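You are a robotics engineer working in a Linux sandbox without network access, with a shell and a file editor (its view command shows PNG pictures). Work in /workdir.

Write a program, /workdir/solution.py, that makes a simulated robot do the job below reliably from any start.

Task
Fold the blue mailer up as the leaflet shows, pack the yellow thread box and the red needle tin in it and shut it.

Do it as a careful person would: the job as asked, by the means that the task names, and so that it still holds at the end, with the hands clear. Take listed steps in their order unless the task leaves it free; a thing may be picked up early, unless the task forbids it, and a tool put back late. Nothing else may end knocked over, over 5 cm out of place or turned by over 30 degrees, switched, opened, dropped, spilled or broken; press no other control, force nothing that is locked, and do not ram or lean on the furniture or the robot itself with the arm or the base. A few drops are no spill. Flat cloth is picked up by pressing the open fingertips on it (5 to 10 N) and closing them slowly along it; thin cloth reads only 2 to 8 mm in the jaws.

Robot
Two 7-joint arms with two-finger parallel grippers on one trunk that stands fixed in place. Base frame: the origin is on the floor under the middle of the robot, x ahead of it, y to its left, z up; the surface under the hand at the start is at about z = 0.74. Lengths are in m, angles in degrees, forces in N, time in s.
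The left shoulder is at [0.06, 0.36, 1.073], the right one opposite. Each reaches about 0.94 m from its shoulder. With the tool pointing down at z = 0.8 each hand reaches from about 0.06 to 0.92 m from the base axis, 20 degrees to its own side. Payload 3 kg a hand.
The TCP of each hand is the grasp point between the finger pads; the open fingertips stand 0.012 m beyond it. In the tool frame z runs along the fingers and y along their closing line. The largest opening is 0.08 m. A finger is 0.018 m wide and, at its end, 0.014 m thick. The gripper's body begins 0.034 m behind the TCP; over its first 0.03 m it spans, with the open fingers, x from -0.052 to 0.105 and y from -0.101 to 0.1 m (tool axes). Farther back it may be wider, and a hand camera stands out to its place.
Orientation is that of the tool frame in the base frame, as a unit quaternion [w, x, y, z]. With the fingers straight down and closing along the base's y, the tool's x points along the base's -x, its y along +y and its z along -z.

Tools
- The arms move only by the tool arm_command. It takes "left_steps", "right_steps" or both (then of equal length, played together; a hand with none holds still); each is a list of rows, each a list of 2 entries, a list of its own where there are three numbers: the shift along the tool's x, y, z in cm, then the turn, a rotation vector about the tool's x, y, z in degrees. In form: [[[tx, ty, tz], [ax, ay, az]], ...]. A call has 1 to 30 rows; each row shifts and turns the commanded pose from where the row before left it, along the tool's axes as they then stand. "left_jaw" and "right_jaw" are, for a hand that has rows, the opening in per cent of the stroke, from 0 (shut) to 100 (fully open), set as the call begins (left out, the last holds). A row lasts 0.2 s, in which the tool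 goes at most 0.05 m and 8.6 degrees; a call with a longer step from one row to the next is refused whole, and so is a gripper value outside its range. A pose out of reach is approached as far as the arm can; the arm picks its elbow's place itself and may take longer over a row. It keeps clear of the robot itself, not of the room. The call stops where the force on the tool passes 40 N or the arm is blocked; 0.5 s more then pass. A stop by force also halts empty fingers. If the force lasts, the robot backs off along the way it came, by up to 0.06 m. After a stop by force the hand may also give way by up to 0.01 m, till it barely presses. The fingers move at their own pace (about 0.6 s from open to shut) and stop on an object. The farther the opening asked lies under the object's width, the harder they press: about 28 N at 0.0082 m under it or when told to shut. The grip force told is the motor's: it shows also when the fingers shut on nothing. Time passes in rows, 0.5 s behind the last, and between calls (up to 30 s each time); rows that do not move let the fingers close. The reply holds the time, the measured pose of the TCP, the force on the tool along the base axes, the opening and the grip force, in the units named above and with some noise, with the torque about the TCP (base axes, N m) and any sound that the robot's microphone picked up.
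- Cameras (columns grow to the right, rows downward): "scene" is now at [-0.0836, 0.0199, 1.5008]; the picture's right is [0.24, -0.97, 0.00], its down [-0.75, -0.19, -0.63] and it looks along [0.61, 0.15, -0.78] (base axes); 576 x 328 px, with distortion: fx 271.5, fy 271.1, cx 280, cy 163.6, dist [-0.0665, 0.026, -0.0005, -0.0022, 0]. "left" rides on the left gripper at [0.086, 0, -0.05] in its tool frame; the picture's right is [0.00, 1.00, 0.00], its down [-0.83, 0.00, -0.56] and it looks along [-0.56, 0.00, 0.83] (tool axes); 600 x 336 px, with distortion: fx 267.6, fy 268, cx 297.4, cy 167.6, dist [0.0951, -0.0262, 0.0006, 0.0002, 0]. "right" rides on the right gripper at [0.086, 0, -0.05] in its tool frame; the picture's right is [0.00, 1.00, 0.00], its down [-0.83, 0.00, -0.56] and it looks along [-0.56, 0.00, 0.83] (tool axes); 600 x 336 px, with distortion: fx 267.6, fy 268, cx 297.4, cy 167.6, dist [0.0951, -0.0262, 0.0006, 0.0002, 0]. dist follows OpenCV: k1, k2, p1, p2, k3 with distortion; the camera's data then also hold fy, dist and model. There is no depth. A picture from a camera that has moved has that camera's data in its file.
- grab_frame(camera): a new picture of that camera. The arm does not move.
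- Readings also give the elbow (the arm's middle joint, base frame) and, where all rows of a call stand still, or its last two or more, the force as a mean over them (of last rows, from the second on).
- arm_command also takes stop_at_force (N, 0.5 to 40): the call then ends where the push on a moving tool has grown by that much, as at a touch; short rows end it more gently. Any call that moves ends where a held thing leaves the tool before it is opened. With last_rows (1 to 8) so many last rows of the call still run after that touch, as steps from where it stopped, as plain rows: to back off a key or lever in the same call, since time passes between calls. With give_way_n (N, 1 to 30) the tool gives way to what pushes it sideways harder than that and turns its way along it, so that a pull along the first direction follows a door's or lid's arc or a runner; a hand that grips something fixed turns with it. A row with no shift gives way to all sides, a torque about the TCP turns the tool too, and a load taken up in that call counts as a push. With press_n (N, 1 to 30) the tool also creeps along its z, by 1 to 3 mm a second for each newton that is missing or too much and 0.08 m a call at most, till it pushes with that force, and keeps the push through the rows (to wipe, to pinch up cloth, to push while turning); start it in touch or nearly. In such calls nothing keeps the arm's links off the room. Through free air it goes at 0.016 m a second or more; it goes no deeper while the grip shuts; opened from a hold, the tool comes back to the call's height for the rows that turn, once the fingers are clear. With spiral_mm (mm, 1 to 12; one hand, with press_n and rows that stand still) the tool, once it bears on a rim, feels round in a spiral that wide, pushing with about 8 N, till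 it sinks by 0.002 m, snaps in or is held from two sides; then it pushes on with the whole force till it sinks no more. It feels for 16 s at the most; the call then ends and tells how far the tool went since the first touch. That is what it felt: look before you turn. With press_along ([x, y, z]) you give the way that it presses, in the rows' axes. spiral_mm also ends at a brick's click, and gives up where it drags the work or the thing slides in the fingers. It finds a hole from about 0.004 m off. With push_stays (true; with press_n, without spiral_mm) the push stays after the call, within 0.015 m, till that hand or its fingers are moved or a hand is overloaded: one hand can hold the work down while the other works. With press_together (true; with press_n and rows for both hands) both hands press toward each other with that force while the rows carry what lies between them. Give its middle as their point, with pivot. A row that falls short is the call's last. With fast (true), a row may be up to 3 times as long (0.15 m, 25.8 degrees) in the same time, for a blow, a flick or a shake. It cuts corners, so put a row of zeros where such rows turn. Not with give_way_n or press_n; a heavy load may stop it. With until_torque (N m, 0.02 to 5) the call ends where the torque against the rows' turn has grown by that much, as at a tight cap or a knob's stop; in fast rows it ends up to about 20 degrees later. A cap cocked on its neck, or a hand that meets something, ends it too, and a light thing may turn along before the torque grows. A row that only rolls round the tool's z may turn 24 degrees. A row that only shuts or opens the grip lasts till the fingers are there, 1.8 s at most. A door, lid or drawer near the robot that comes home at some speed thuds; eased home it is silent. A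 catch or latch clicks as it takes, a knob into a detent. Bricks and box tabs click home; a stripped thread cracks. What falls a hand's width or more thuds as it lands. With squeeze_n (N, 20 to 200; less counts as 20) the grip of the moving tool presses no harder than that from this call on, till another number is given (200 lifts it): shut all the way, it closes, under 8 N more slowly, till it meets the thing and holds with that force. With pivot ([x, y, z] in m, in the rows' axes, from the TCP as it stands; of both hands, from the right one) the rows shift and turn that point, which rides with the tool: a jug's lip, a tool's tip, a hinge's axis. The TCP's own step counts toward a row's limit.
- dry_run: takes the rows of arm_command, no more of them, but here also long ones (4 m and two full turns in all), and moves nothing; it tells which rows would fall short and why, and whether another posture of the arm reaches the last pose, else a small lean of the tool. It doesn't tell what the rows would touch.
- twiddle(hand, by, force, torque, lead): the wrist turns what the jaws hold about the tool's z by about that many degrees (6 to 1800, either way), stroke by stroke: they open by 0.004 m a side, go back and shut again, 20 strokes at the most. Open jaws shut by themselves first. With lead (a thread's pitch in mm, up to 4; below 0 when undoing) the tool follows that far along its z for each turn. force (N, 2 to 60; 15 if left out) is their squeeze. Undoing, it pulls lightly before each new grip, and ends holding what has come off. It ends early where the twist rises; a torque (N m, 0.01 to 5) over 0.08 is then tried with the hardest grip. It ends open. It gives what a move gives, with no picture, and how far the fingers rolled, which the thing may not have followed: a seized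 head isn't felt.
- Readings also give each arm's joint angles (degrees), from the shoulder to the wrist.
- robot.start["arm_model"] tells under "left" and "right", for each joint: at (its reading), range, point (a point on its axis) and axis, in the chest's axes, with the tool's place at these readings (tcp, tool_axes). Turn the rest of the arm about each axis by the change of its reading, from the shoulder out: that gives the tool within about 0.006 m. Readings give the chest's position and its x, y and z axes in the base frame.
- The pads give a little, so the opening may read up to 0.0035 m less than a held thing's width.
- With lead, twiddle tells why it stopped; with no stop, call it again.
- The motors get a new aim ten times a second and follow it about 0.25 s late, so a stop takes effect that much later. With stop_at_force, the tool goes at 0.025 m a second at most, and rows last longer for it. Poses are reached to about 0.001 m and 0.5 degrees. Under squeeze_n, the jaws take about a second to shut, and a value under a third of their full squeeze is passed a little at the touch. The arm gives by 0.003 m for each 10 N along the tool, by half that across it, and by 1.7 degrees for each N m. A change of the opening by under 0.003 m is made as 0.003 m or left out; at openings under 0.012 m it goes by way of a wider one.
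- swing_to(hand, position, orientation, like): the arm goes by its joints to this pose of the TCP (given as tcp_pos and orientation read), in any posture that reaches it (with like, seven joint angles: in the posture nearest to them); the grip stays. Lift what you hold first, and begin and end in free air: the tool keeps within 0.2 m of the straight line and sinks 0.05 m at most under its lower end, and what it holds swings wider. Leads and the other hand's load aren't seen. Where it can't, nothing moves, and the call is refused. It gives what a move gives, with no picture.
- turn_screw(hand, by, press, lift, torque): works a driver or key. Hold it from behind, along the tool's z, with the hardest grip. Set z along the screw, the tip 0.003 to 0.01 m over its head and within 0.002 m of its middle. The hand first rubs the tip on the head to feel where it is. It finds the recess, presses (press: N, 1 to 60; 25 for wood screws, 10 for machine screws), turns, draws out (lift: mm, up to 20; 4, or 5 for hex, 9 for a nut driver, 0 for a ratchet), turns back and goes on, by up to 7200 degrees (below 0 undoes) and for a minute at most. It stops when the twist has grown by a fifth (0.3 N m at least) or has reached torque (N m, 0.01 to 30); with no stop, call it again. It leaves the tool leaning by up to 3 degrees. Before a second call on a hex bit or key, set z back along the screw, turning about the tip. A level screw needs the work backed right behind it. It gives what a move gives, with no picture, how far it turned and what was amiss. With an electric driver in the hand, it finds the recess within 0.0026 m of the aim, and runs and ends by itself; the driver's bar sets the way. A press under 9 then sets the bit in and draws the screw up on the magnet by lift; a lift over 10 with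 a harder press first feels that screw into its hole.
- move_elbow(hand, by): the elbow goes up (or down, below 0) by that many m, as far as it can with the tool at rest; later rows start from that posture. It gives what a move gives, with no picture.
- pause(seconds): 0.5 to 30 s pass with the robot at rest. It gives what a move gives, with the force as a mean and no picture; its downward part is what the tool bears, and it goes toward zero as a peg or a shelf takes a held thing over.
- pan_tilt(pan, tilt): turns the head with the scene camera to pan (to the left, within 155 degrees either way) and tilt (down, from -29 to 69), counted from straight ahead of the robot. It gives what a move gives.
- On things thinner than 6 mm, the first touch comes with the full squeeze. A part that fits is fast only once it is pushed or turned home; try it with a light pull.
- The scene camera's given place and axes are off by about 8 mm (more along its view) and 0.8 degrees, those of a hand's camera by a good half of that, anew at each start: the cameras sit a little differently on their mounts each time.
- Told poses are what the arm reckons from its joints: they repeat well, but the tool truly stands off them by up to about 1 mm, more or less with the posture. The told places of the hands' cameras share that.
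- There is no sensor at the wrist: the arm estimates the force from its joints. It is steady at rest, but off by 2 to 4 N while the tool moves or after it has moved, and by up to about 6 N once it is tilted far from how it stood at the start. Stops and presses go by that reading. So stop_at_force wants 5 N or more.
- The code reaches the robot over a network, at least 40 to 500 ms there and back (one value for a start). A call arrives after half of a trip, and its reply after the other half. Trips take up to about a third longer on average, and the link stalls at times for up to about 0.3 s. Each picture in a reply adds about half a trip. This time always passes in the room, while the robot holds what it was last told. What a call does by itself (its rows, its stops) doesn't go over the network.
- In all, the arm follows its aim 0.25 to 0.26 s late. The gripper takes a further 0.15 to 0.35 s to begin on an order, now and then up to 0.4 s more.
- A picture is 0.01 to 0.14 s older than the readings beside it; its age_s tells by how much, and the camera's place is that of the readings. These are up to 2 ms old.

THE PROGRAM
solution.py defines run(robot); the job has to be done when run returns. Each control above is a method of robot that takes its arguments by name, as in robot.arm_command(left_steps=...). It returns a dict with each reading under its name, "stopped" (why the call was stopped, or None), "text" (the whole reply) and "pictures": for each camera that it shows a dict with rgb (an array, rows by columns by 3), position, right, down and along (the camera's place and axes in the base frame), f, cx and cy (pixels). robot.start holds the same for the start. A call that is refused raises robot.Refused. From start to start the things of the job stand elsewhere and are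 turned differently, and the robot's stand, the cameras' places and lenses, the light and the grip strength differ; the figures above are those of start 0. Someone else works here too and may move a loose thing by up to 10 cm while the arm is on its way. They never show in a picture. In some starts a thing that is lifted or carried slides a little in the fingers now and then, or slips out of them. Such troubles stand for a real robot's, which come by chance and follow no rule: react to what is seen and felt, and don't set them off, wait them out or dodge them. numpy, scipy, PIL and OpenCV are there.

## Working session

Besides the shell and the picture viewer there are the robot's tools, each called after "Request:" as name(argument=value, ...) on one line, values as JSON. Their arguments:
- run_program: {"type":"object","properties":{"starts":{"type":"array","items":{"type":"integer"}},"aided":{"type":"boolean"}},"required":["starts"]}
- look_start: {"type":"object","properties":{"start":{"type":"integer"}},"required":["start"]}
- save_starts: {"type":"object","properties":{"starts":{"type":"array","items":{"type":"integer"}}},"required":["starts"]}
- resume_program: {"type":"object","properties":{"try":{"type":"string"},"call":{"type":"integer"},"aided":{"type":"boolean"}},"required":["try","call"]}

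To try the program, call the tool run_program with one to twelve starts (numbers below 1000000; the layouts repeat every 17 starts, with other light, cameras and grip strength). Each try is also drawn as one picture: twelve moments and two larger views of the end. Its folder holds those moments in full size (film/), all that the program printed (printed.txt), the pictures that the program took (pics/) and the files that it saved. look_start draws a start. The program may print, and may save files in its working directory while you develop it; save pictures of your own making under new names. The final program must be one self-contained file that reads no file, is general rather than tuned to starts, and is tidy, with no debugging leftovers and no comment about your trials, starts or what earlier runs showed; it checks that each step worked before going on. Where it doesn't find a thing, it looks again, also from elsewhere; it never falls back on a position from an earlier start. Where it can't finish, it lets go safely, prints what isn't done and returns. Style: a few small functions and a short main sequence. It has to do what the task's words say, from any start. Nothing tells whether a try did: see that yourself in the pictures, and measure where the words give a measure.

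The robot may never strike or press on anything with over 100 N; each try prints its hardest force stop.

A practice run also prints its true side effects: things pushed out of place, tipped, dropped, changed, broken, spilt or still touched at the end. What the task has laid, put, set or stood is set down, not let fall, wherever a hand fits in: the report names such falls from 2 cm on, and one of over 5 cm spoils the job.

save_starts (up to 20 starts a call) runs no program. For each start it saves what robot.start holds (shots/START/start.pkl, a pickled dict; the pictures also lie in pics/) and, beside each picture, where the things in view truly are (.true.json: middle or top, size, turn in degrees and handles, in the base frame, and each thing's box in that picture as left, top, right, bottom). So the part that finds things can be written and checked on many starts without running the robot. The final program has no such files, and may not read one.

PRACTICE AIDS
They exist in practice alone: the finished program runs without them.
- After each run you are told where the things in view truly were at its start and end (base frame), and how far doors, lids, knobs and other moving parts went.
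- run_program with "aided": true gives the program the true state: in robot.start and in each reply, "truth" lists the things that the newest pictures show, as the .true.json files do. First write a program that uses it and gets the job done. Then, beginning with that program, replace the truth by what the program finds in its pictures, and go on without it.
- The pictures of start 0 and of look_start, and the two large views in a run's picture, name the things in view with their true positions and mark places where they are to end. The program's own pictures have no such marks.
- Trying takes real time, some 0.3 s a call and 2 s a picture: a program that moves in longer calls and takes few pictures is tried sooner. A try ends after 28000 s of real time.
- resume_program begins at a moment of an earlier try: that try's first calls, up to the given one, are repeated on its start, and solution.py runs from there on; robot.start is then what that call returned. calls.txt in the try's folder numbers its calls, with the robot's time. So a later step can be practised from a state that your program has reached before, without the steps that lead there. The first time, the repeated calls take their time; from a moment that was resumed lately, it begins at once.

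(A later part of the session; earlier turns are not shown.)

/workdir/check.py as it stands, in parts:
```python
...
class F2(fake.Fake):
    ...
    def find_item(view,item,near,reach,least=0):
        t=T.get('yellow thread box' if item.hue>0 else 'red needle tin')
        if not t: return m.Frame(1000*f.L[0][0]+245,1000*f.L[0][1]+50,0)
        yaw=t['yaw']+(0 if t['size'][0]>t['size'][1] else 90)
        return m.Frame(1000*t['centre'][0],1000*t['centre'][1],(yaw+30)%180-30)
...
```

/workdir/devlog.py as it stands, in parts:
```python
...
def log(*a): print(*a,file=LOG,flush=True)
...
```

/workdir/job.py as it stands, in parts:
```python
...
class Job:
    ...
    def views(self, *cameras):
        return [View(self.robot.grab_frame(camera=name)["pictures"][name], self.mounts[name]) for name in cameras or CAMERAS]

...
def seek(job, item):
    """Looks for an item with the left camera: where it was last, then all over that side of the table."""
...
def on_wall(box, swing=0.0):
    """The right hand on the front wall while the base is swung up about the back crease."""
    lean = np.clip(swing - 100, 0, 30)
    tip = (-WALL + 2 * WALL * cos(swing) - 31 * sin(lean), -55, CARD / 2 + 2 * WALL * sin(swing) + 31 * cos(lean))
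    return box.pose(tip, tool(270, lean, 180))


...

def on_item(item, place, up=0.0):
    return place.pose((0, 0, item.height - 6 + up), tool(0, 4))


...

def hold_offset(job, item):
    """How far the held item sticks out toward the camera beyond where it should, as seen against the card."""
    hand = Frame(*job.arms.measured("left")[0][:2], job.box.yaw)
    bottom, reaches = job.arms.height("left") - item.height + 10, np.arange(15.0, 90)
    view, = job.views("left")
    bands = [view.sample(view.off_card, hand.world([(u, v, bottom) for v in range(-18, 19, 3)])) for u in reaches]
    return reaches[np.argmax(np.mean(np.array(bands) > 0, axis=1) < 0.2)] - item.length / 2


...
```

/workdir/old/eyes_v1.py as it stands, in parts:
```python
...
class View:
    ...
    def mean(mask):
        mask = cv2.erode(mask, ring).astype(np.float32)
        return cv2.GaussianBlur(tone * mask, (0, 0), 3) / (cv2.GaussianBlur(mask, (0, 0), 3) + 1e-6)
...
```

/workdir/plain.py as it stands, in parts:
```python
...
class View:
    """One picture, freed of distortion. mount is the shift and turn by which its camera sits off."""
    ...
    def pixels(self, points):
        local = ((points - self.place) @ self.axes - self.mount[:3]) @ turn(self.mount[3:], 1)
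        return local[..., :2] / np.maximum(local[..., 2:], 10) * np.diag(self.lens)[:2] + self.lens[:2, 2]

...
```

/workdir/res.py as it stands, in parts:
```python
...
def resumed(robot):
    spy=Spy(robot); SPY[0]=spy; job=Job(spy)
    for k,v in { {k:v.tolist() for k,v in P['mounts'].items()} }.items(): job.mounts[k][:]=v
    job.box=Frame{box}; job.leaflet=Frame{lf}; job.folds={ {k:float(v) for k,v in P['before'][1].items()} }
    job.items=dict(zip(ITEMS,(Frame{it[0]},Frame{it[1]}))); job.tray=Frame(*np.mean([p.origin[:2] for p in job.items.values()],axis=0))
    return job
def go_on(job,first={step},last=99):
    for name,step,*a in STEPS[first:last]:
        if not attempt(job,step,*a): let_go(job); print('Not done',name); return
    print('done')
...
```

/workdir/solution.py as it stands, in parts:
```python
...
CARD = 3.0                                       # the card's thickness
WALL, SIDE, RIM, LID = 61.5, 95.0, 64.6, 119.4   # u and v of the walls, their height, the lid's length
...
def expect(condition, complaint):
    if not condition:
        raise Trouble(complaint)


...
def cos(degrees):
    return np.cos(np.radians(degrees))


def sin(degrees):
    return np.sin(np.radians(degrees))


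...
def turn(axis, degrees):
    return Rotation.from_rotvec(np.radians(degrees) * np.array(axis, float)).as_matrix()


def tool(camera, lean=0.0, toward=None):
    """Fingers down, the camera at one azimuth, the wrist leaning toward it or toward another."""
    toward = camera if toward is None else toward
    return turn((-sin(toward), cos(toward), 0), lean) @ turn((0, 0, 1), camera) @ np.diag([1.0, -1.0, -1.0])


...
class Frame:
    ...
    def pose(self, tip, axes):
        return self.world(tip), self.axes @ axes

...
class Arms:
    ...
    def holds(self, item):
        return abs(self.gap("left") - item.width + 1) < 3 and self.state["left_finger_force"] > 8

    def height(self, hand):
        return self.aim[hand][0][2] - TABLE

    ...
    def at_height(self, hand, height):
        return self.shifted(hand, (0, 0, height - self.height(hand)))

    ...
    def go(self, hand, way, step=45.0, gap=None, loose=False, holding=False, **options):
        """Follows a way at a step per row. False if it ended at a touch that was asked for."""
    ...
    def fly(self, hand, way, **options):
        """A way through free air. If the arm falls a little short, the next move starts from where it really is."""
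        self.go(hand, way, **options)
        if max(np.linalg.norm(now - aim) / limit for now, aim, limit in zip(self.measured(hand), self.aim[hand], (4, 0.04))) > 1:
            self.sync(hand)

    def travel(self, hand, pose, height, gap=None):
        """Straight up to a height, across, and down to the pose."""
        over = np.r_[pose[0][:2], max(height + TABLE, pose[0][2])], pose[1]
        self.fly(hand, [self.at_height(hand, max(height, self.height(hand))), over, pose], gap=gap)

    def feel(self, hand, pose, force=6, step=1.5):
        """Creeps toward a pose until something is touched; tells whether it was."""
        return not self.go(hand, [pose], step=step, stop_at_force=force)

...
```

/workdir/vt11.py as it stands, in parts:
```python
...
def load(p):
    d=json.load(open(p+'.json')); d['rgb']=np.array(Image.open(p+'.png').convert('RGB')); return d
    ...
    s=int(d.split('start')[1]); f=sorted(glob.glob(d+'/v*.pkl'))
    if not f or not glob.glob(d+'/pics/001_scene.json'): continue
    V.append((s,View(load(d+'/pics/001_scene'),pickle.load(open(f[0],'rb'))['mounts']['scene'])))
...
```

```bash
cd /workdir
cat > t4.py <<'E'
import pickle,numpy as np
from plain import *
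from PIL import Image
d='runs/077_start108/'
ims=[]
for f,c in (('v019_look','scene'),('v013_item','left'),('v215_item','left'),('v217_item','left')):
    import glob
    P=pickle.load(open(d+f+'.pkl','rb')); v=View(P['pics'][c],P['mounts'][c])
    im=np.clip(v.rgb,0,255).astype(np.uint8).copy()
    for z,col in ((0,(0,255,0)),(110,(255,0,0)),(160,(0,0,255))):
        p=v.pixels(np.array([(x,423,740+z) for x in np.linspace(350,700,30)]))
        for q in p: cv2.circle(im,tuple(int(a) for a in q),1,col,-1)
    ims.append(cv2.copyMakeBorder(im,0,336-im.shape[0],0,600-im.shape[1],0))
Image.fromarray(np.vstack([np.hstack(ims[:2]),np.hstack(ims[2:])])).save('tmp.png')
E
python t4.py; grep -h ITEM runs/07[47]_start*/log.txt | grep -v None | python -c "
import sys,re,numpy as np
E={}
for l in sys.stdin:
    m=re.search(r'ITEM (\w+).*true \[ *(\S+) +(\S+) +(\S+) *\]',l)
    if m and float(m[4])>12.5: E.setdefault(m[1],[]).append((float(m[2]),float(m[3])))
for k,e in E.items(): e=np.array(e); print(k,len(e),e.mean(0).round(1),e.std(0).round(1),abs(e).max(0))"
```

```text
thread 77 [0.8 0.2] [2.1 1.8] [5.7 4.6]
needle 52 [-3.  -0.3] [2.1 2.9] [7.7 7.8]
```

View /workdir/tmp.png

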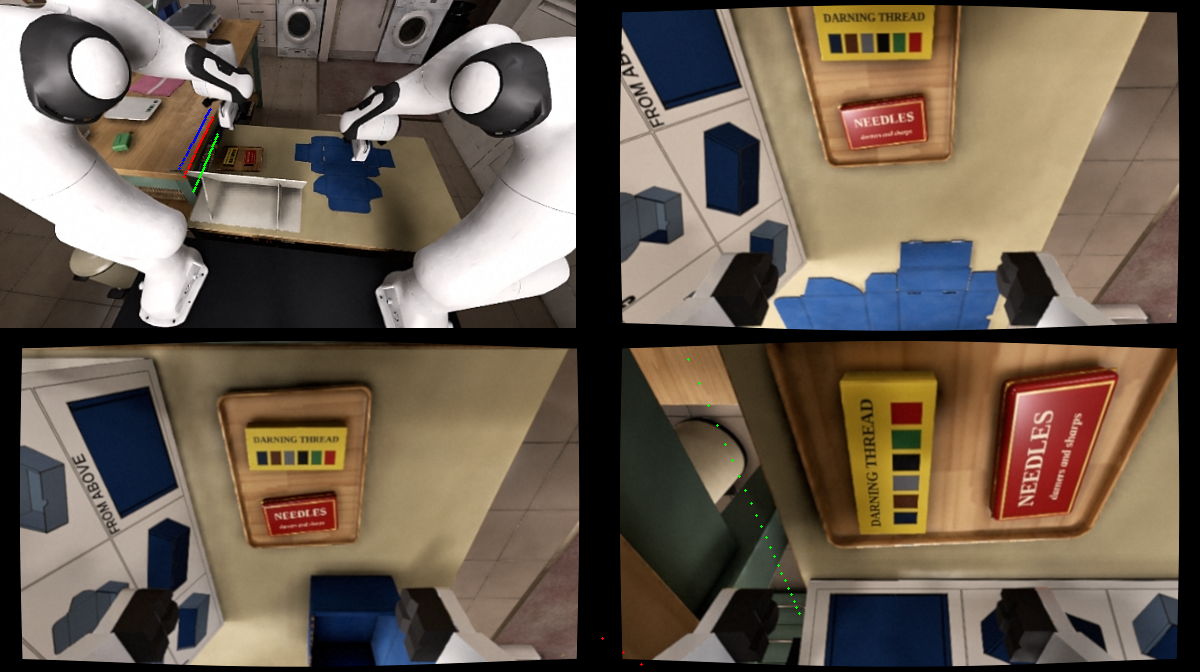

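```bash
cd /workdir && cat > t4.py <<'E'
import pickle,glob,json,numpy as np
from plain import *
from PIL import Image
LL={0:(344,280),1:(330,180),2:(339,238),3:(383,193),4:(372,85),5:(373,285),6:(322,185),7:(322,85),8:(328,241),9:(322,185),10:(375,81),11:(336,183),12:(444,178),13:(439,125),14:(367,279),15:(341,179),16:(321,229)}
def load(p):
    d=json.load(open(p+'.json')); d['rgb']=np.array(Image.open(p+'.png').convert('RGB')); return d
ims=[]
for d in sorted(glob.glob('runs/07[47]_start*')):
    s=int(d.split('start')[1]); lx,ly=LL[s%17]
    v=View(load(d+'/pics/001_scene'),pickle.load(open(sorted(glob.glob(d+'/v*.pkl'))[0],'rb'))['mounts']['scene'])
    im=cv2.resize(np.clip(v.rgb,0,255).astype(np.uint8),None,fx=2,fy=2)
    p=v.pixels(np.array([(x,ly+238,850) for x in np.linspace(lx+50,lx+450,9)]))*2+0.5
    for q in p: cv2.circle(im,tuple(int(a) for a in q),2,(0,0,255),-1)
    c=p[3].astype(int); im=cv2.copyMakeBorder(im,150,150,150,150,0)[c[1]+20:c[1]+260,c[0]+50:c[0]+250].copy()
    cv2.putText(im,str(s%17),(3,20),0,0.7,(255,255,255),2); ims.append(im)
Image.fromarray(np.vstack([np.hstack(ims[i:i+6]) for i in (0,6,12)])).save('tmp.png')
E
python t4.py
```

```text
(no output)
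```

View /workdir/tmp.png

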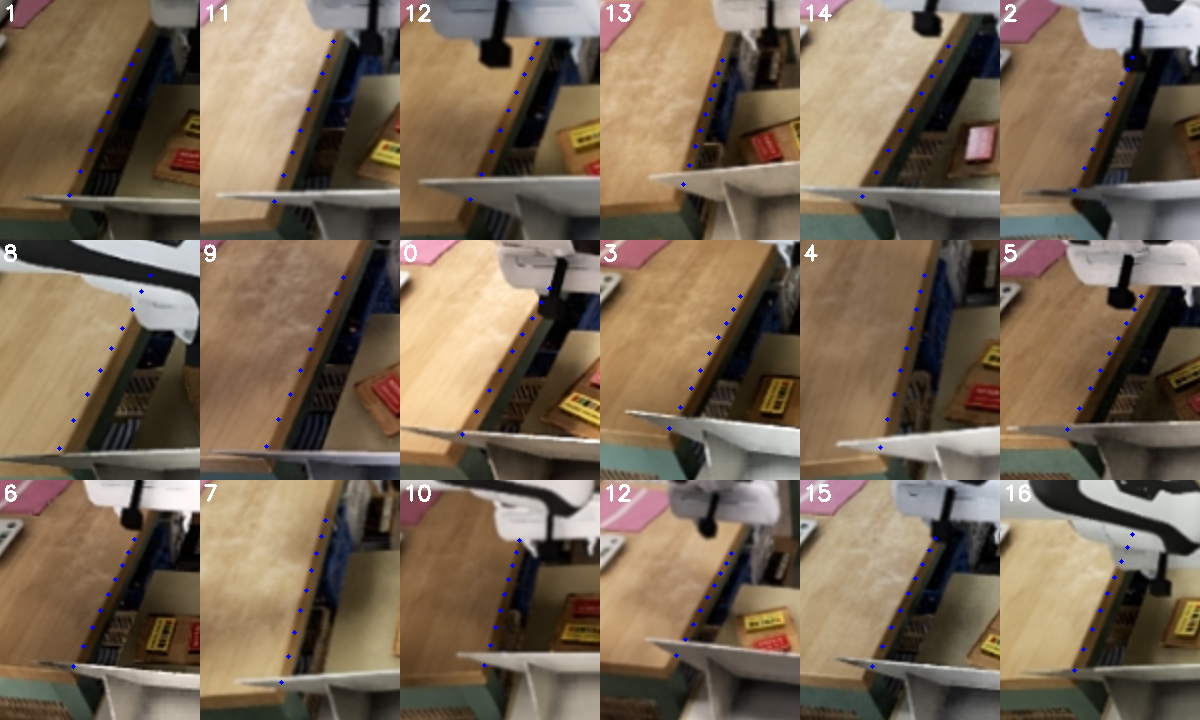

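```bash
cd /workdir && python - <<'E'
s=open('job.py').read()
a=s.index("def on_item(item, place"); b=s.index("def hold_offset")
new='''def on_item(job, item, place, up=0.0):
    """The left hand across an item. Toward the workbench beside the table it shifts and leans away from that."""
    shift, lean, _ = -place.axes[1] * np.clip((place.y - job.leaflet.y - 80) / 5, 0, 11)
    return place.pose((shift, 0, item.height - 6 + up), turn((-1, 0, 0), lean) @ tool(0, 4))


def pick_up(job, item):
    """The left hand takes an item across its width."""
    arms, place = job.arms, seek(job, item)
    for _ in range(4):
        arms.travel("left", on_item(job, item, place, 90), 110, gap=80)
        last, place = place, find_item(job.views("left")[0], item, place, 150)
        expect(place, f"the {item.name} has gone from under the hand")
        job.items[item] = place
        if np.linalg.norm(place.origin - last.origin) < 15:
            break
    arms.fly("left", [on_item(job, item, place, 90)], gap=item.width + 18)
    arms.feel("left", on_item(job, item, place), force=10, step=4)
    expect(arms.height("left") < item.height - 2, f"the hand does not get down to the {item.name}")
    arms.go("left", [arms.aim["left"]] * 8, gap=0, squeeze_n=20)
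    expect(arms.holds(item), f"the hand missed the {item.name}")


def put_back(job):
    """Returns whatever the left hand still carries to where it was taken from."""
    for item, place in job.items.items():
        if job.arms.holds(item):
            job.arms.travel("left", on_item(job, item, place, 90), 110)
            job.arms.feel("left", on_item(job, item, place, -2), step=4)


'''
s=s[:a]+new+s[b:]
old='''    lean = np.clip(swing - 100, 0, 30)
    tip = (-WALL + 2 * WALL * cos(swing) - 31 * sin(lean), -55, CARD / 2 + 2 * WALL * sin(swing) + 31 * cos(lean))
'''
new='''    lean, load = np.clip(swing - 100, 0, 30), np.interp(swing, (92, 105, 130), (0, 2.2, 0))
    tip = (-WALL + 2 * WALL * cos(swing) - 31 * sin(lean), -55, CARD / 2 + 2 * WALL * sin(swing) + 31 * cos(lean) - load)
'''
assert old in s
s=s.replace(old,new).replace('''    """The right hand on the front wall while the base is swung up about the back crease."""''','''    """The right hand on the front wall while the base is swung up about the back crease and kept from skidding."""''')
open('job.py','w').write(s)
E
cat > exp2.py <<'E'
def run(robot):
    job=resumed(robot); job.arms.go('left',[job.arms.at_height('left',120)],step=10); go_on(job,8,10)
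E
python res.py 077_start108 218 8 exp2.py; python -m py_compile solution.py; grep -n "on_item" job.py check.py | head -20
```

```text
job.py:430:def on_item(job, item, place, up=0.0):
job.py:440:        arms.travel("left", on_item(job, item, place, 90), 110, gap=80)
job.py:446:    arms.fly("left", [on_item(job, item, place, 90)], gap=item.width + 18)
job.py:447:    arms.feel("left", on_item(job, item, place), force=10, step=4)
job.py:457:            job.arms.travel("left", on_item(job, item, place, 90), 110)
job.py:458:            job.arms.feel("left", on_item(job, item, place, -2), step=4)
```

Request:
resume_program(try="077_start108", call=218, aided=true)

```text
start 108: the program ran to its end; ended at 608 s after 41 calls; force stops 0; side effects: none; picture: runs/079_start108/film.png
truly, at the start (base frame, m): blue mailer middle [0.63, -0.211, 0.741], turned 91.0 degrees; yellow thread box middle [0.549, 0.314, 0.754], turned 0.0 degrees; blue mailer inside top [0.626, -0.211, 0.743], turned 91.0 degrees; red needle tin middle [0.554, 0.225, 0.753], turned 7.0 degrees; blue mailer left outer wall middle [0.632, -0.34, 0.741], turned to 0.0 degrees (shut 90.0, open 0.0); blue mailer left back ear middle [0.54, -0.334, 0.741], turned to 0.0 degrees (shut 90.0, open 0.0); blue mailer left wall top middle [0.633, -0.375, 0.741], turned to 0.0 degrees (shut 90.0, open 0.0); blue mailer back wall middle [0.537, -0.212, 0.741], turned to -0.0 degrees (shut 90.0, open 0.0); blue mailer left inner wall middle [0.633, -0.41, 0.741], turned to 0.0 degrees (shut 90.0, open 0.0); blue mailer left front ear middle [0.724, -0.331, 0.741], turned to -0.0 degrees (shut 90.0, open 0.0); blue mailer left lid wing middle [0.446, -0.324, 0.741], turned to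 0.0 degrees (shut 90.0, open 0.0); blue mailer front wall middle [0.723, -0.209, 0.741], turned to 0.0 degrees (shut 90.0, open 0.0); blue mailer lid middle [0.446, -0.213, 0.741], turned to -0.0 degrees (shut 90.0, open 0.0); mailer leaflet middle [0.322, 0.185, 0.873], turned 90.0 degrees; blue mailer right back ear middle [0.537, -0.09, 0.741], turned to 0.0 degrees (shut 90.0, open 0.0); posting tray middle [0.552, 0.269, 0.746], turned 3.0 degrees
truly, at the end (base frame, m): blue mailer middle [0.633, -0.001, 0.741], turned -90.0 degrees; yellow thread box middle [0.633, -0.036, 0.753], turned 180.0 degrees; blue mailer inside top [0.637, -0.001, 0.743], turned -90.0 degrees; red needle tin middle [0.633, 0.034, 0.752], turned 180.0 degrees; posting tray middle [0.552, 0.269, 0.746], turned 3.0 degrees; blue mailer left lid wing middle [0.696, 0.109, 0.865], turned to -0.0 degrees (shut 90.0, open 0.0); blue mailer left wall top middle [0.633, 0.094, 0.805], turned to 89.1 degrees (shut 90.0, open 0.0); blue mailer right lid wing middle [0.695, -0.111, 0.865], turned to 0.2 degrees (shut 90.0, open 0.0); blue mailer left outer wall middle [0.633, 0.098, 0.773], turned to 89.6 degrees (shut 90.0, open 0.0); blue mailer left front ear middle [0.599, 0.094, 0.772], turned to 89.5 degrees (shut 90.0, open 0.0); blue mailer left inner wall middle [0.633, 0.091, 0.774], turned to 90.2 degrees (shut 90.0, open 0.0); blue mailer left back ear middle [0.667, 0.094, 0.772], turned to 89.5 degrees (shut 90.0, open 0.0); blue mailer right wall top middle [0.632, -0.096, 0.805], turned to 89.7 degrees (shut 90.0, open 0.0); blue mailer tuck flap middle [0.696, -0.001, 0.952], turned to 0.0 degrees (shut 90.0, open 0.0); blue mailer right front ear middle [0.598, -0.096,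 0.772], turned to 89.5 degrees (shut 90.0, open 0.0); blue mailer right outer wall middle [0.632, -0.099, 0.773], turned to 89.6 degrees (shut 90.0, open 0.0)
truly, parts that move: blue mailer left outer wall turns from 90 (shut) to 0 (open) degrees: 0 at the start, 0 to 89.6 on the way, 89.6 at the end; blue mailer left back ear turns from 90 (shut) to 0 (open) degrees: 0 at the start, 0 to 89.5 on the way, 89.5 at the end; blue mailer left wall top turns from 90 (shut) to 0 (open) degrees: 0 at the start, 0 to 89.2 on the way, 89.1 at the end; blue mailer back wall turns from 90 (shut) to 0 (open) degrees: -0 at the start, -0 to 89.4 on the way, 89.4 at the end; blue mailer left inner wall turns from 90 (shut) to 0 (open) degrees: 0 at the start, 0 to 90.2 on the way, 90.2 at the end; blue mailer left front ear turns from 90 (shut) to 0 (open) degrees: -0 at the start, -0 to 89.5 on the way, 89.5 at the end; blue mailer left lid wing turns from 90 (shut) to 0 (open) degrees: 0 at the start, 0 to 0 on the way, -0 at the end; blue mailer front wall turns from 90 (shut) to 0 (open) degrees: 0 at the start, 0 to 89.4 on the way, 89.4 at the end
done
```

```bash
cd /workdir && cat runs/079_start108/log.txt | cut -c1-130
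```

```text
  1  517s L 83.3,-318.2,120.2 f1,-0,1 g63.7  
== pack thread box
== pick_up thread box
== seek thread box
  2  521s L 84.2,-342.5,220.1 f1,-0,1 g79.8  
  3 ITEM thread box (546,314,-0) true [ 2.6 -0.3 14. ] dyaw 0
  4  526s L 84.0,-314.0,104.8 f2,0,1 g79.8  
  5 ITEM thread box (547,319,0) true [ 1.8 -5.1 14. ] dyaw -0
  6  528s L 82.8,-319.0,104.8 f0,1,1 g63.7  
  7  534s L 82.8,-318.8,15.1 f0,-1,2 g63.7  
  8  537s L 82.8,-319.0,15.0 f-0,-0,2 g45.8  
  9  544s L 19.1,-75.8,102.1 f0,0,0 g45.8  
 10  546s L 5.2,38.0,94.4 f1,-2,0 g45.8  
 13 LOOK (631,-0,180) moved 0.6 share 0.58 cpu 0.5 | true [-1.1 -0.4  1. ] dyaw 0.3 F=89 B=89 fe-=90 fe+=90 be-=90 T-=89 I-=90 O+=
== hold_offset thread box
  -> 2.0
 15  550s L -2.5,38.2,94.5 f1,1,1 g45.8  
 16  554s L -3.8,38.9,20.2 f-0,-0,1 g45.8  STOP row 16 (left hand): changed by as much as was asked
 17  556s L -3.6,37.9,20.4 f1,-1,0 g55.6  
 18  558s L -1.3,37.2,89.4 f0,0,-0 g55.6  
 19  559s L 10.4,18.7,149.1 f1,-0,2 g79.8  
 20 ITEM thread box (633,-40,-0) true [-0.5  2.8 13. ] dyaw 0
 21  563s L 21.0,-279.2,150.4 f0,-1,2 g79.8  
== pack needle tin
== pick_up needle tin
== seek needle tin
 22  568s L 78.1,-259.4,220.3 f1,-1,0 g79.8  
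 23 ITEM needle tin (553,230,8) true [-0.1 -5.1 13. ] dyaw -1
 24  572s L 80.5,-230.2,102.4 f2,-0,1 g79.8  
 25 ITEM needle tin (559,229,8) true [-5.5 -3.  13. ] dyaw -1
 26  574s L 74.3,-228.2,102.9 f1,1,0 g69.6  
 27  580s L 74.0,-228.9,12.3 f1,0,2 g69.6  
 28  583s L 74.1,-229.1,12.5 f1,0,2 g51.4  
 29  590s L 20.8,-33.2,99.7 f1,-1,1 g51.4  
 30  591s L 5.9,-33.9,91.8 f1,-1,1 g51.4  
 33 LOOK (632,-0,179) moved 1.7 share 0.69 cpu 0.5 | true [-0.8  0.5  1. ] dyaw 0.6 F=89 B=89 fe-=90 O-=90 T-=89 I-=90 O+=90 T+=90
== hold_offset needle tin
  -> -3.0
 35  595s L 3.7,-33.8,91.5 f0,0,0 g51.4  
 36  599s L 3.3,-34.1,20.7 f2,-1,1 g51.4  STOP row 17 (left hand): changed by as much as was asked
 37  602s L 3.3,-34.1,20.7 f2,-0,0 g61.6  
 38  603s L 3.4,-32.3,89.2 f2,0,1 g61.6  
 39  604s L 9.9,-16.5,149.9 f2,-1,1 g80.1  
 40 ITEM needle tin (632,31,-0) true [ 0.5  2.6 12. ] dyaw 0
 41  607s L 20.4,-279.5,149.7 f0,0,1 g80.1  
```

```bash
cd /workdir
cat > summ.py <<'E'
import glob,sys,re
for d in sorted(glob.glob(f'runs/{sys.argv[1]}_start*')):
    L=open(d+'/log.txt').read().split('\n'); o=[]; step=''
    for l in L:
        if l.startswith('=='): step=l[3:]
        if 'TROUBLE' in l or 'limit' in l or 'left the tool' in l or 'blocked' in l or 'thud' in l or 'Traceback' in l: o.append(f'   [{step}] {l[:170]}')
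        m=re.search(r'moved (\S+) share (\S+).*true \[ *(\S+) +(\S+).*dyaw (\S+)',l)
        if m and (m[1]=='None' or float(m[1])>20 or float(m[2])<0.48 or max(abs(float(m[3])),abs(float(m[4])))>4.5 or abs(float(m[5]))>2): o.append(f'   [{step}] {l[:130]}')
        for f in re.findall(r' f(-?\d+),(-?\d+),(-?\d+)',l):
            if sum(int(x)**2 for x in f)>30**2: o.append(f'   [{step}] {l[:130]}')
    print(d[5:],len(L)); 
    for x in o[:14]: print(x)
E
python summ.py 077 | head -60; cat core.py eyes.py job.py devlog.py > solution.py
```

```text
077_start102 299
   [back_up] 307  609s R 36.7,-0.2,80.2 f-0,-1,1 g41.3  STOP row 2 (right hand): the held thing left the tool
077_start105 300
   [hold_rim right 1] 269 LOOK (642,4,181) moved 3.3 share 0.66 cpu 0.8 wing-1=89 | true [4.4 1.7 2. ] dyaw -2.2 F=90 B=89 fe+=90 O-=90 T-=89 I-=91 O+=9
   [back_up] 308  688s R 39.2,-0.3,74.8 f0,-1,2 g41.4  STOP row 5 (right hand): the held thing left the tool
077_start106 301
   [back_up] 305  593s R -2.0,-1.0,138.9 f-1,1,3 g40.8  STOP row 4 (right hand): the held thing left the tool
077_start107 384
   [take_front_wall] TROUBLE the back wall does not stand
   [bring_near]  98 LOOK (650,-106,-1) moved None share 0.34 cpu 0.6 | true [-6.1 -0.7  9. ] dyaw 1.1 F=41 B=7
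   [bring_near] TROUBLE the mailer can't be made out
   [bring_near] TROUBLE the mailer can't be made out
   [take_front_wall] 135 LOOK (745,-109,0) moved 5.2 share 0.46 cpu 0.6 | true [0.3 3.4 2. ] dyaw -0.5 F=89 B=8
   [raise_flap 1] 264 LOOK (654,-68,181) moved 4.2 share 0.71 cpu 0.7 outer+1=46 | true [ 0.9 -4.8  2. ] dyaw -1.2 F=90 B=88 fe+=86 be-=90 be+=84 O-
   [back_up] 396  830s R -1.0,0.4,136.2 f-0,-1,3 g41.2  STOP row 4 (right hand): the held thing left the tool
   [back_up] 401  838s R 36.9,-0.5,79.3 f-0,-1,2 g40.8  STOP row 3 (right hand): the held thing left the tool
077_start108 289
   [seek thread box] TROUBLE something is in the left hand's way
   [seek thread box] TROUBLE something is in the left hand's way
   [seek thread box] TROUBLE something is in the left hand's way
   [seek thread box] TROUBLE something is in the left hand's way
   [seek thread box] TROUBLE something is in the left hand's way
   [seek thread box] TROUBLE something is in the left hand's way
   [seek thread box] TROUBLE something is in the left hand's way
   [seek thread box] TROUBLE something is in the left hand's way
077_start109 309
   [back_up] 321  642s R 37.2,-0.4,79.0 f1,-1,3 g40.7  STOP row 4 (right hand): the held thing left the tool
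077_start112 300
   [hold_rim right 1] 257 LOOK (635,-101,180) moved 5.6 share 0.68 cpu 0.5 | true [5.4 1.5 1. ] dyaw 0.4 F=90 B=90 fe-=90 fe+=90 O-=90 T-=87 I-=92 O+=90
   [back_up] 308  700s R 39.0,-0.7,76.6 f-1,1,1 g40.9  STOP row 4 (right hand): the held thing left the tool
077_start114 309
   [back_up] 317  640s R -3.4,0.1,137.3 f1,-0,3 g40.5  STOP row 4 (right hand): the held thing left the tool
077_start117 298
   [back_up] 306  605s R 38.4,0.2,75.3 f-2,2,4 g40.8  STOP row 5 (right hand): the held thing left the tool
077_start118 300
   [back_up] 304  762s R -0.9,0.1,136.7 f-0,1,0 g40.3  STOP row 4 (right hand): the held thing left the tool
```

Request:
run_program(starts=[119,120,121,122,123,124,125,127,128,130,132,133], aided=true)

```text
start 119: the program ran to its end; ended at 751 s after 317 calls; force stops 0; side effects: none; picture: runs/080_start119/film.png
truly, at the start (base frame, m): blue mailer middle [0.584, -0.115, 0.741], turned 123.0 degrees; yellow thread box middle [0.546, 0.38, 0.754], turned 68.0 degrees; blue mailer inside top [0.581, -0.117, 0.743], turned 123.0 degrees; red needle tin middle [0.631, 0.351, 0.753], turned 75.0 degrees; posting tray middle [0.588, 0.365, 0.746], turned 71.0 degrees; blue mailer left outer wall middle [0.656, -0.224, 0.741], turned to 0.0 degrees (shut 90.0, open 0.0); blue mailer left back ear middle [0.575, -0.268, 0.741], turned to 0.0 degrees (shut 90.0, open 0.0); blue mailer left wall top middle [0.675, -0.253, 0.741], turned to 0.0 degrees (shut 90.0, open 0.0); blue mailer left inner wall middle [0.694, -0.281, 0.741], turned to 0.0 degrees (shut 90.0, open 0.0); mailer leaflet middle [0.344, 0.28, 0.873], turned 90.0 degrees; blue mailer back wall middle [0.506, -0.167, 0.741],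 turned to -0.0 degrees (shut 90.0, open 0.0); blue mailer left front ear middle [0.728, -0.167, 0.741], turned to -0.0 degrees (shut 90.0, open 0.0); blue mailer left lid wing middle [0.49, -0.309, 0.741], turned to 0.0 degrees (shut 90.0, open 0.0); blue mailer front wall middle [0.661, -0.064, 0.741], turned to 0.0 degrees (shut 90.0, open 0.0); blue mailer lid middle [0.43, -0.217, 0.741], turned to -0.0 degrees (shut 90.0, open 0.0); blue mailer right back ear middle [0.44, -0.064, 0.741], turned to 0.0 degrees (shut 90.0, open 0.0)
truly, at the end (base frame, m): blue mailer right wall top middle [0.72, -0.11, 0.805], turned to 88.2 degrees (shut 90.0, open 0.0); blue mailer right lid wing middle [0.712, -0.11, 0.779], turned to 89.1 degrees (shut 90.0, open 0.0); blue mailer right inner wall middle [0.716, -0.11, 0.774], turned to 91.2 degrees (shut 90.0, open 0.0); blue mailer right outer wall middle [0.723, -0.111, 0.773], turned to 89.6 degrees (shut 90.0, open 0.0); blue mailer lid middle [0.625, -0.107, 0.802], turned to 91.1 degrees (shut 90.0, open 0.0); blue mailer front wall middle [0.623, -0.17, 0.773], turned to 89.3 degrees (shut 90.0, open 0.0); blue mailer tuck flap middle [0.623, -0.167, 0.772], turned to 88.5 degrees (shut 90.0, open 0.0); blue mailer back wall middle [0.626, -0.047, 0.773], turned to 91.1 degrees (shut 90.0, open 0.0); blue mailer left wall top middle [0.529, -0.105, 0.805], turned to 87.2 degrees (shut 90.0, open 0.0); blue mailer left inner wall middle [0.533, -0.105, 0.774], turned to 92.2 degrees (shut 90.0, open 0.0); blue mailer left outer wall middle [0.526, -0.105, 0.773], turned to 89.6 degrees (shut 90.0, open 0.0); posting tray middle [0.588, 0.365, 0.746], turned 71.0 degrees; mailer leaflet middle [0.344, 0.28, 0.873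], turned 90.0 degrees
truly, parts that move: blue mailer left outer wall turns from 90 (shut) to 0 (open) degrees: 0 at the start, -2.6 to 90.4 on the way, 89.6 at the end; blue mailer left back ear turns from 90 (shut) to 0 (open) degrees: 0 at the start, -0.3 to 157.2 on the way, 89.5 at the end; blue mailer left wall top turns from 90 (shut) to 0 (open) degrees: 0 at the start, 0 to 94.3 on the way, 87.2 at the end; blue mailer left inner wall turns from 90 (shut) to 0 (open) degrees: 0 at the start, 0 to 113.2 on the way, 92.2 at the end; blue mailer back wall turns from 90 (shut) to 0 (open) degrees: -0 at the start, -0 to 137.8 on the way, 91.1 at the end; blue mailer left front ear turns from 90 (shut) to 0 (open) degrees: -0 at the start, -20.6 to 147 on the way, 89.5 at the end; blue mailer left lid wing turns from 90 (shut) to 0 (open) degrees: 0 at the start, 0 to 156.6 on the way, 89.4 at the end; blue mailer front wall turns from 90 (shut) to 0 (open) degrees: 0 at the start, -18.6 to 145.3 on the way, 89.3 at the end
The mailer is folded, packed and shut.

start 120: the program ran to its end; ended at 811 s after 349 calls; force stops 0; side effects: none; picture: runs/080_start120/film.png
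truly, at the start (base frame, m): blue mailer middle [0.684, -0.203, 0.741], turned 72.0 degrees; yellow thread box middle [0.634, 0.242, 0.754], turned -104.0 degrees; blue mailer inside top [0.68, -0.202, 0.743], turned 72.0 degrees; red needle tin middle [0.546, 0.259, 0.753], turned -97.0 degrees; posting tray middle [0.59, 0.25, 0.746], turned -101.0 degrees; mailer leaflet middle [0.33, 0.18, 0.873], turned 91.0 degrees; blue mailer left back ear middle [0.559, -0.291, 0.741], turned to 0.0 degrees (shut 90.0, open 0.0); blue mailer left lid wing middle [0.474, -0.251, 0.741], turned to 0.0 degrees (shut 90.0, open 0.0); blue mailer back wall middle [0.595, -0.174, 0.741], turned to -0.0 degrees (shut 90.0, open 0.0); blue mailer lid middle [0.508, -0.146, 0.741], turned to -0.0 degrees (shut 90.0, open 0.0); blue mailer left outer wall middle [0.644, -0.326, 0.741], turned to 0.0 degrees (shut 90.0, open 0.0); blue mailer left wall top middle [0.633, -0.36, 0.741], turned to 0.0 degrees (shut 90.0, open 0.0); blue mailer right lid wing middle [0.542, -0.041, 0.741], turned to 0.0 degrees (shut 90.0, open 0.0); blue mailer left inner wall middle [0.623, -0.392, 0.741], turned to 0.0 degrees (shut 90.0, open 0.0); blue mailer tuck flap middle [0.425, -0.119, 0.741], turned to -0.0 degrees (shut 90.0, open 0.0); blue mailer right back ear middle [0.634, -0.058, 0.741], turned to 0.0 degrees (shut 90.0, open 0.0)
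truly, at the end (base frame, m): blue mailer right wall top middle [0.704, -0.111, 0.805], turned to 89.3 degrees (shut 90.0, open 0.0); blue mailer right lid wing middle [0.696, -0.11, 0.779], turned to 89.7 degrees (shut 90.0, open 0.0); blue mailer right outer wall middle [0.708, -0.111, 0.773], turned to 89.6 degrees (shut 90.0, open 0.0); blue mailer right inner wall middle [0.7, -0.111, 0.774], turned to 90.0 degrees (shut 90.0, open 0.0); blue mailer lid middle [0.609, -0.109, 0.802], turned to 91.5 degrees (shut 90.0, open 0.0); blue mailer front wall middle [0.609, -0.172, 0.773], turned to 89.4 degrees (shut 90.0, open 0.0); blue mailer tuck flap middle [0.609, -0.169, 0.772], turned to 88.1 degrees (shut 90.0, open 0.0); blue mailer back wall middle [0.609, -0.049, 0.773], turned to 90.7 degrees (shut 90.0, open 0.0); blue mailer left wall top middle [0.514, -0.109, 0.805], turned to 88.6 degrees (shut 90.0, open 0.0); blue mailer left lid wing middle [0.522, -0.109, 0.779], turned to 89.6 degrees (shut 90.0, open 0.0); blue mailer left inner wall middle [0.518, -0.109, 0.774], turned to 90.8 degrees (shut 90.0, open 0.0); blue mailer left outer wall middle [0.51, -0.109, 0.773], turned to 89.6 degrees (shut 90.0, open 0.0); posting tray middle [0.59, 0.25, 0.746], turned -101.0 degrees; mailer leaflet middle [0.33, 0.18, 0.873], turned 91.0 degrees
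truly, parts that move: blue mailer left back ear turns from 90 (shut) to 0 (open) degrees: 0 at the start, -0.2 to 148.9 on the way, 89.5 at the end; blue mailer left lid wing turns from 90 (shut) to 0 (open) degrees: 0 at the start, 0 to 156.8 on the way, 89.6 at the end; blue mailer back wall turns from 90 (shut) to 0 (open) degrees: -0 at the start, -0 to 137.7 on the way, 90.7 at the end; blue mailer lid turns from 90 (shut) to 0 (open) degrees: -0 at the start, -3.5 to 91.5 on the way, 91.5 at the end; blue mailer left outer wall turns from 90 (shut) to 0 (open) degrees: 0 at the start, -2.6 to 90.4 on the way, 89.6 at the end; blue mailer left wall top turns from 90 (shut) to 0 (open) degrees: 0 at the start, 0 to 97.2 on the way, 88.6 at the end; blue mailer right lid wing turns from 90 (shut) to 0 (open) degrees: 0 at the start, 0 to 158.2 on the way, 89.7 at the end; blue mailer left inner wall turns from 90 (shut) to 0 (open) degrees: 0 at the start, 0 to 111.1 on the way, 90.8 at the end
pack: the hand does not get down to the needle tin.
The mailer is folded, packed and shut.

start 121: the program ran to its end; ended at 673 s after 331 calls; force stops 0; side effects: none; picture: runs/080_start121/film.png
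truly, at the start (base frame, m): blue mailer middle [0.65, -0.157, 0.741], turned 117.0 degrees; yellow thread box middle [0.63, 0.291, 0.754], turned -67.0 degrees; blue mailer inside top [0.646, -0.159, 0.743], turned 117.0 degrees; red needle tin middle [0.548, 0.252, 0.753], turned -60.0 degrees; posting tray middle [0.589, 0.271, 0.746], turned -64.0 degrees; mailer leaflet middle [0.339, 0.238, 0.873], turned 92.0 degrees; blue mailer back wall middle [0.567, -0.2, 0.741], turned to -0.0 degrees (shut 90.0, open 0.0); blue mailer lid middle [0.486, -0.242, 0.741], turned to -0.0 degrees (shut 90.0, open 0.0); blue mailer right back ear middle [0.512, -0.091, 0.741], turned to 0.0 degrees (shut 90.0, open 0.0); blue mailer left back ear middle [0.625, -0.308, 0.741], turned to 0.0 degrees (shut 90.0, open 0.0); blue mailer right outer wall middle [0.59, -0.042, 0.741], turned to 0.0 degrees (shut 90.0, open 0.0); blue mailer left outer wall middle [0.71, -0.273, 0.741], turned to 0.0 degrees (shut 90.0, open 0.0); blue mailer front wall middle [0.732, -0.115, 0.741], turned to 0.0 degrees (shut 90.0, open 0.0); blue mailer right lid wing middle [0.434, -0.144, 0.741], turned to 0.0 degrees (shut 90.0, open 0.0); blue mailer left lid wing middle [0.536, -0.34, 0.741], turned to 0.0 degrees (shut 90.0, open 0.0); blue mailer right inner wall middle [0.558, 0.02, 0.741], turned to 0.0 degrees (shut 90.0, open 0.0)
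truly, at the end (base frame, m): blue mailer right wall top middle [0.714, -0.108, 0.805], turned to 89.3 degrees (shut 90.0, open 0.0); blue mailer right lid wing middle [0.706, -0.107, 0.779], turned to 90.3 degrees (shut 90.0, open 0.0); blue mailer right outer wall middle [0.718, -0.108, 0.773], turned to 89.6 degrees (shut 90.0, open 0.0); blue mailer right inner wall middle [0.711, -0.108, 0.774], turned to 90.0 degrees (shut 90.0, open 0.0); blue mailer lid middle [0.619, -0.105, 0.802], turned to 91.2 degrees (shut 90.0, open 0.0); blue mailer front wall middle [0.617, -0.167, 0.773], turned to 89.4 degrees (shut 90.0, open 0.0); blue mailer tuck flap middle [0.617, -0.164, 0.772], turned to 88.4 degrees (shut 90.0, open 0.0); blue mailer back wall middle [0.621, -0.044, 0.773], turned to 91.0 degrees (shut 90.0, open 0.0); blue mailer left wall top middle [0.524, -0.102, 0.805], turned to 88.9 degrees (shut 90.0, open 0.0); blue mailer left inner wall middle [0.528, -0.102, 0.774], turned to 90.5 degrees (shut 90.0, open 0.0); blue mailer left outer wall middle [0.521, -0.102, 0.773], turned to 89.6 degrees (shut 90.0, open 0.0); posting tray middle [0.589, 0.271, 0.746], turned -64.0 degrees; mailer leaflet middle [0.339, 0.238, 0.873], turned 92.0 degrees
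truly, parts that move: blue mailer back wall turns from 90 (shut) to 0 (open) degrees: -0 at the start, -0 to 137.4 on the way, 91 at the end; blue mailer lid turns from 90 (shut) to 0 (open) degrees: -0 at the start, -3.7 to 91.3 on the way, 91.2 at the end; blue mailer right back ear turns from 90 (shut) to 0 (open) degrees: 0 at the start, -0.8 to 148.5 on the way, 89.6 at the end; blue mailer left back ear turns from 90 (shut) to 0 (open) degrees: 0 at the start, -0.2 to 156.6 on the way, 89.6 at the end; blue mailer right outer wall turns from 90 (shut) to 0 (open) degrees: 0 at the start, -0.1 to 90.4 on the way, 89.6 at the end; blue mailer left outer wall turns from 90 (shut) to 0 (open) degrees: 0 at the start, -2.3 to 90.4 on the way, 89.6 at the end; blue mailer front wall turns from 90 (shut) to 0 (open) degrees: 0 at the start, -17.3 to 145.2 on the way, 89.4 at the end; blue mailer right lid wing turns from 90 (shut) to 0 (open) degrees: 0 at the start, 0 to 158.9 on the way, 90.3 at the end
The mailer is folded, packed and shut.

start 122: the program ran to its end; ended at 700 s after 338 calls; force stops 0; side effects: none; picture: runs/080_start122/film.png
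truly, at the start (base frame, m): blue mailer middle [0.666, -0.219, 0.741], turned 86.0 degrees; yellow thread box middle [0.617, 0.304, 0.754], turned 0.0 degrees; blue mailer inside top [0.662, -0.219, 0.743], turned 86.0 degrees; red needle tin middle [0.621, 0.214, 0.753], turned 7.0 degrees; mailer leaflet middle [0.383, 0.193, 0.873], turned 90.0 degrees; blue mailer left back ear middle [0.566, -0.335, 0.741], turned to 0.0 degrees (shut 90.0, open 0.0); blue mailer left outer wall middle [0.657, -0.349, 0.741], turned to 0.0 degrees (shut 90.0, open 0.0); blue mailer left lid wing middle [0.473, -0.316, 0.741], turned to 0.0 degrees (shut 90.0, open 0.0); blue mailer left wall top middle [0.655, -0.383, 0.741], turned to 0.0 degrees (shut 90.0, open 0.0); blue mailer back wall middle [0.573, -0.212, 0.741], turned to -0.0 degrees (shut 90.0, open 0.0); blue mailer left inner wall middle [0.652, -0.418, 0.741], turned to 0.0 degrees (shut 90.0, open 0.0); blue mailer lid middle [0.482, -0.206, 0.741], turned to -0.0 degrees (shut 90.0, open 0.0); posting tray middle [0.619, 0.259, 0.746], turned 3.0 degrees; blue mailer left front ear middle [0.749, -0.347, 0.741], turned to -0.0 degrees (shut 90.0, open 0.0); blue mailer front wall middle [0.759, -0.225, 0.741], turned to 0.0 degrees (shut 90.0, open 0.0); blue mailer tuck flap middle [0.394, -0.2, 0.741], turned to -0.0 degrees (shut 90.0, open 0.0)
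truly, at the end (base frame, m): blue mailer middle [0.666, -0.108, 0.741], turned -1.0 degrees; blue mailer right wall top middle [0.761, -0.11, 0.805], turned to 88.7 degrees (shut 90.0, open 0.0); blue mailer right lid wing middle [0.753, -0.11, 0.781], turned to 89.7 degrees (shut 90.0, open 0.0); blue mailer right outer wall middle [0.765, -0.11, 0.773], turned to 89.6 degrees (shut 90.0, open 0.0); blue mailer right inner wall middle [0.758, -0.11, 0.774], turned to 90.6 degrees (shut 90.0, open 0.0); blue mailer lid middle [0.666, -0.108, 0.804], turned to 89.0 degrees (shut 90.0, open 0.0); blue mailer tuck flap middle [0.665, -0.167, 0.776], turned to 90.6 degrees (shut 90.0, open 0.0); blue mailer front wall middle [0.665, -0.17, 0.773], turned to 89.4 degrees (shut 90.0, open 0.0); blue mailer back wall middle [0.667, -0.047, 0.773], turned to 91.0 degrees (shut 90.0, open 0.0); blue mailer left wall top middle [0.571, -0.106, 0.805], turned to 81.4 degrees (shut 90.0, open 0.0); blue mailer left inner wall middle [0.575, -0.107, 0.775], turned to 97.8 degrees (shut 90.0, open 0.0); blue mailer left outer wall middle [0.568, -0.106, 0.773], turned to 89.6 degrees (shut 90.0, open 0.0); posting tray middle [0.619, 0.259, 0.746], turned 3.0 degrees; mailer leaflet middle [0.383, 0.193, 0.873], turned 90.0 degrees
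truly, parts that move: blue mailer left back ear turns from 90 (shut) to 0 (open) degrees: 0 at the start, -0.4 to 151.9 on the way, 89.6 at the end; blue mailer left outer wall turns from 90 (shut) to 0 (open) degrees: 0 at the start, -2.9 to 90.5 on the way, 89.6 at the end; blue mailer left lid wing turns from 90 (shut) to 0 (open) degrees: 0 at the start, -0.2 to 158.1 on the way, 89 at the end; blue mailer left wall top turns from 90 (shut) to 0 (open) degrees: 0 at the start, 0 to 97.2 on the way, 81.4 at the end; blue mailer back wall turns from 90 (shut) to 0 (open) degrees: -0 at the start, -0 to 138 on the way, 91 at the end; blue mailer left inner wall turns from 90 (shut) to 0 (open) degrees: 0 at the start, 0 to 112.1 on the way, 97.8 at the end; blue mailer lid turns from 90 (shut) to 0 (open) degrees: -0 at the start, -1.9 to 89.1 on the way, 89 at the end; blue mailer left front ear turns from 90 (shut) to 0 (open) degrees: -0 at the start, -19.5 to 153.8 on the way, 89.6 at the end
pack: the hand does not get down to the needle tin.
The mailer is folded, packed and shut.

start 123: the program ran to its end; ended at 1001 s after 457 calls; force stops 0; side effects: none; picture: runs/080_start123/film.png
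truly, at the start (base frame, m): blue mailer middle [0.637, -0.314, 0.741], turned 69.0 degrees; yellow thread box middle [0.665, 0.167, 0.754], turned -112.0 degrees; blue mailer inside top [0.633, -0.313, 0.743], turned 69.0 degrees; red needle tin middle [0.58, 0.196, 0.753], turned -105.0 degrees; mailer leaflet middle [0.372, 0.085, 0.873], turned 90.0 degrees; posting tray middle [0.622, 0.182, 0.746], turned -109.0 degrees; blue mailer back wall middle [0.55, -0.28, 0.741], turned to -0.0 degrees (shut 90.0, open 0.0); blue mailer left back ear middle [0.507, -0.395, 0.741], turned to 0.0 degrees (shut 90.0, open 0.0); blue mailer lid middle [0.465, -0.247, 0.741], turned to -0.0 degrees (shut 90.0, open 0.0); blue mailer left lid wing middle [0.424, -0.349, 0.741], turned to 0.0 degrees (shut 90.0, open 0.0); blue mailer left outer wall middle [0.589, -0.435, 0.741], turned to 0.0 degrees (shut 90.0, open 0.0); blue mailer tuck flap middle [0.384, -0.215, 0.741], turned to -0.0 degrees (shut 90.0, open 0.0); blue mailer left wall top middle [0.577, -0.468, 0.741], turned to 0.0 degrees (shut 90.0, open 0.0); blue mailer right lid wing middle [0.505, -0.144, 0.741], turned to 0.0 degrees (shut 90.0, open 0.0); blue mailer right back ear middle [0.596, -0.167, 0.741], turned to 0.0 degrees (shut 90.0, open 0.0); blue mailer left inner wall middle [0.564, -0.5, 0.741], turned to 0.0 degrees (shut 90.0, open 0.0)
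truly, at the end (base frame, m): blue mailer middle [0.654, -0.204, 0.741], turned -2.0 degrees; blue mailer right wall top middle [0.749, -0.207, 0.805], turned to 88.6 degrees (shut 90.0, open 0.0); blue mailer right lid wing middle [0.741, -0.21, 0.789], turned to 88.8 degrees (shut 90.0, open 0.0); blue mailer lid middle [0.654, -0.203, 0.812], turned to 81.4 degrees (shut 90.0, open 0.0); blue mailer tuck flap middle [0.652, -0.263, 0.792], turned to 97.2 degrees (shut 90.0, open 0.0); blue mailer right outer wall middle [0.752, -0.207, 0.773], turned to 89.6 degrees (shut 90.0, open 0.0); blue mailer front wall middle [0.652, -0.266, 0.773], turned to 89.7 degrees (shut 90.0, open 0.0); blue mailer left wall top middle [0.559, -0.201, 0.805], turned to 87.9 degrees (shut 90.0, open 0.0); blue mailer back wall middle [0.655, -0.143, 0.773], turned to 91.2 degrees (shut 90.0, open 0.0); blue mailer left lid wing middle [0.567, -0.205, 0.789], turned to 90.5 degrees (shut 90.0, open 0.0); blue mailer left inner wall middle [0.562, -0.202, 0.774], turned to 91.5 degrees (shut 90.0, open 0.0); blue mailer left outer wall middle [0.555, -0.201, 0.773], turned to 89.6 degrees (shut 90.0, open 0.0); posting tray middle [0.622, 0.182, 0.746], turned -109.0 degrees; mailer leaflet middle [0.372, 0.085, 0.873], turned 90.0 degrees
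truly, parts that move: blue mailer back wall turns from 90 (shut) to 0 (open) degrees: -0 at the start, -0 to 137.7 on the way, 91.2 at the end; blue mailer left back ear turns from 90 (shut) to 0 (open) degrees: 0 at the start, -0.4 to 154.1 on the way, 89.5 at the end; blue mailer lid turns from 90 (shut) to 0 (open) degrees: -0 at the start, -2.7 to 82.2 on the way, 81.4 at the end; blue mailer left lid wing turns from 90 (shut) to 0 (open) degrees: 0 at the start, -0.1 to 159.5 on the way, 90.5 at the end; blue mailer left outer wall turns from 90 (shut) to 0 (open) degrees: 0 at the start, -2.5 to 90.4 on the way, 89.6 at the end; blue mailer tuck flap turns from 90 (shut) to 0 (open) degrees: -0 at the start, -0 to 120.2 on the way, 97.2 at the end; blue mailer left wall top turns from 90 (shut) to 0 (open) degrees: 0 at the start, 0 to 95.2 on the way, 87.9 at the end; blue mailer right lid wing turns from 90 (shut) to 0 (open) degrees: 0 at the start, 0 to 155.9 on the way, 88.8 at the end
pack: the hand does not get down to the needle tin.
shut_lid: the lid does not stay shut.
shut_lid: the lid does not stay shut.
shut_lid: the lid does not stay shut.
shut_lid: the lid does not stay shut.
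Not done: shutting the lid

start 124: the program ran to its end; ended at 796 s after 333 calls; force stops 0; side effects: none; picture: runs/080_start124/film.png
truly, at the start (base frame, m): blue mailer middle [0.69, -0.123, 0.741], turned 72.0 degrees; yellow thread box middle [0.657, 0.392, 0.754], turned -53.0 degrees; blue mailer inside top [0.686, -0.121, 0.743], turned 72.0 degrees; red needle tin middle [0.588, 0.334, 0.753], turned -46.0 degrees; mailer leaflet middle [0.373, 0.285, 0.873], turned 92.0 degrees; blue mailer back wall middle [0.602, -0.094, 0.741], turned to -0.0 degrees (shut 90.0, open 0.0); blue mailer left back ear middle [0.565, -0.211, 0.741], turned to 0.0 degrees (shut 90.0, open 0.0); blue mailer lid middle [0.515, -0.066, 0.741], turned to -0.0 degrees (shut 90.0, open 0.0); blue mailer left lid wing middle [0.48, -0.171, 0.741], turned to 0.0 degrees (shut 90.0, open 0.0); posting tray middle [0.623, 0.363, 0.746], turned -50.0 degrees; blue mailer left outer wall middle [0.65, -0.246, 0.741], turned to 0.0 degrees (shut 90.0, open 0.0); blue mailer tuck flap middle [0.431, -0.039, 0.741], turned to -0.0 degrees (shut 90.0, open 0.0); blue mailer left wall top middle [0.639, -0.28, 0.741], turned to 0.0 degrees (shut 90.0, open 0.0); blue mailer right lid wing middle [0.548, 0.039, 0.741], turned to 0.0 degrees (shut 90.0, open 0.0); blue mailer right back ear middle [0.641, 0.022, 0.741], turned to 0.0 degrees (shut 90.0, open 0.0); blue mailer left inner wall middle [0.629, -0.312, 0.741], turned to 0.0 degrees (shut 90.0, open 0.0)
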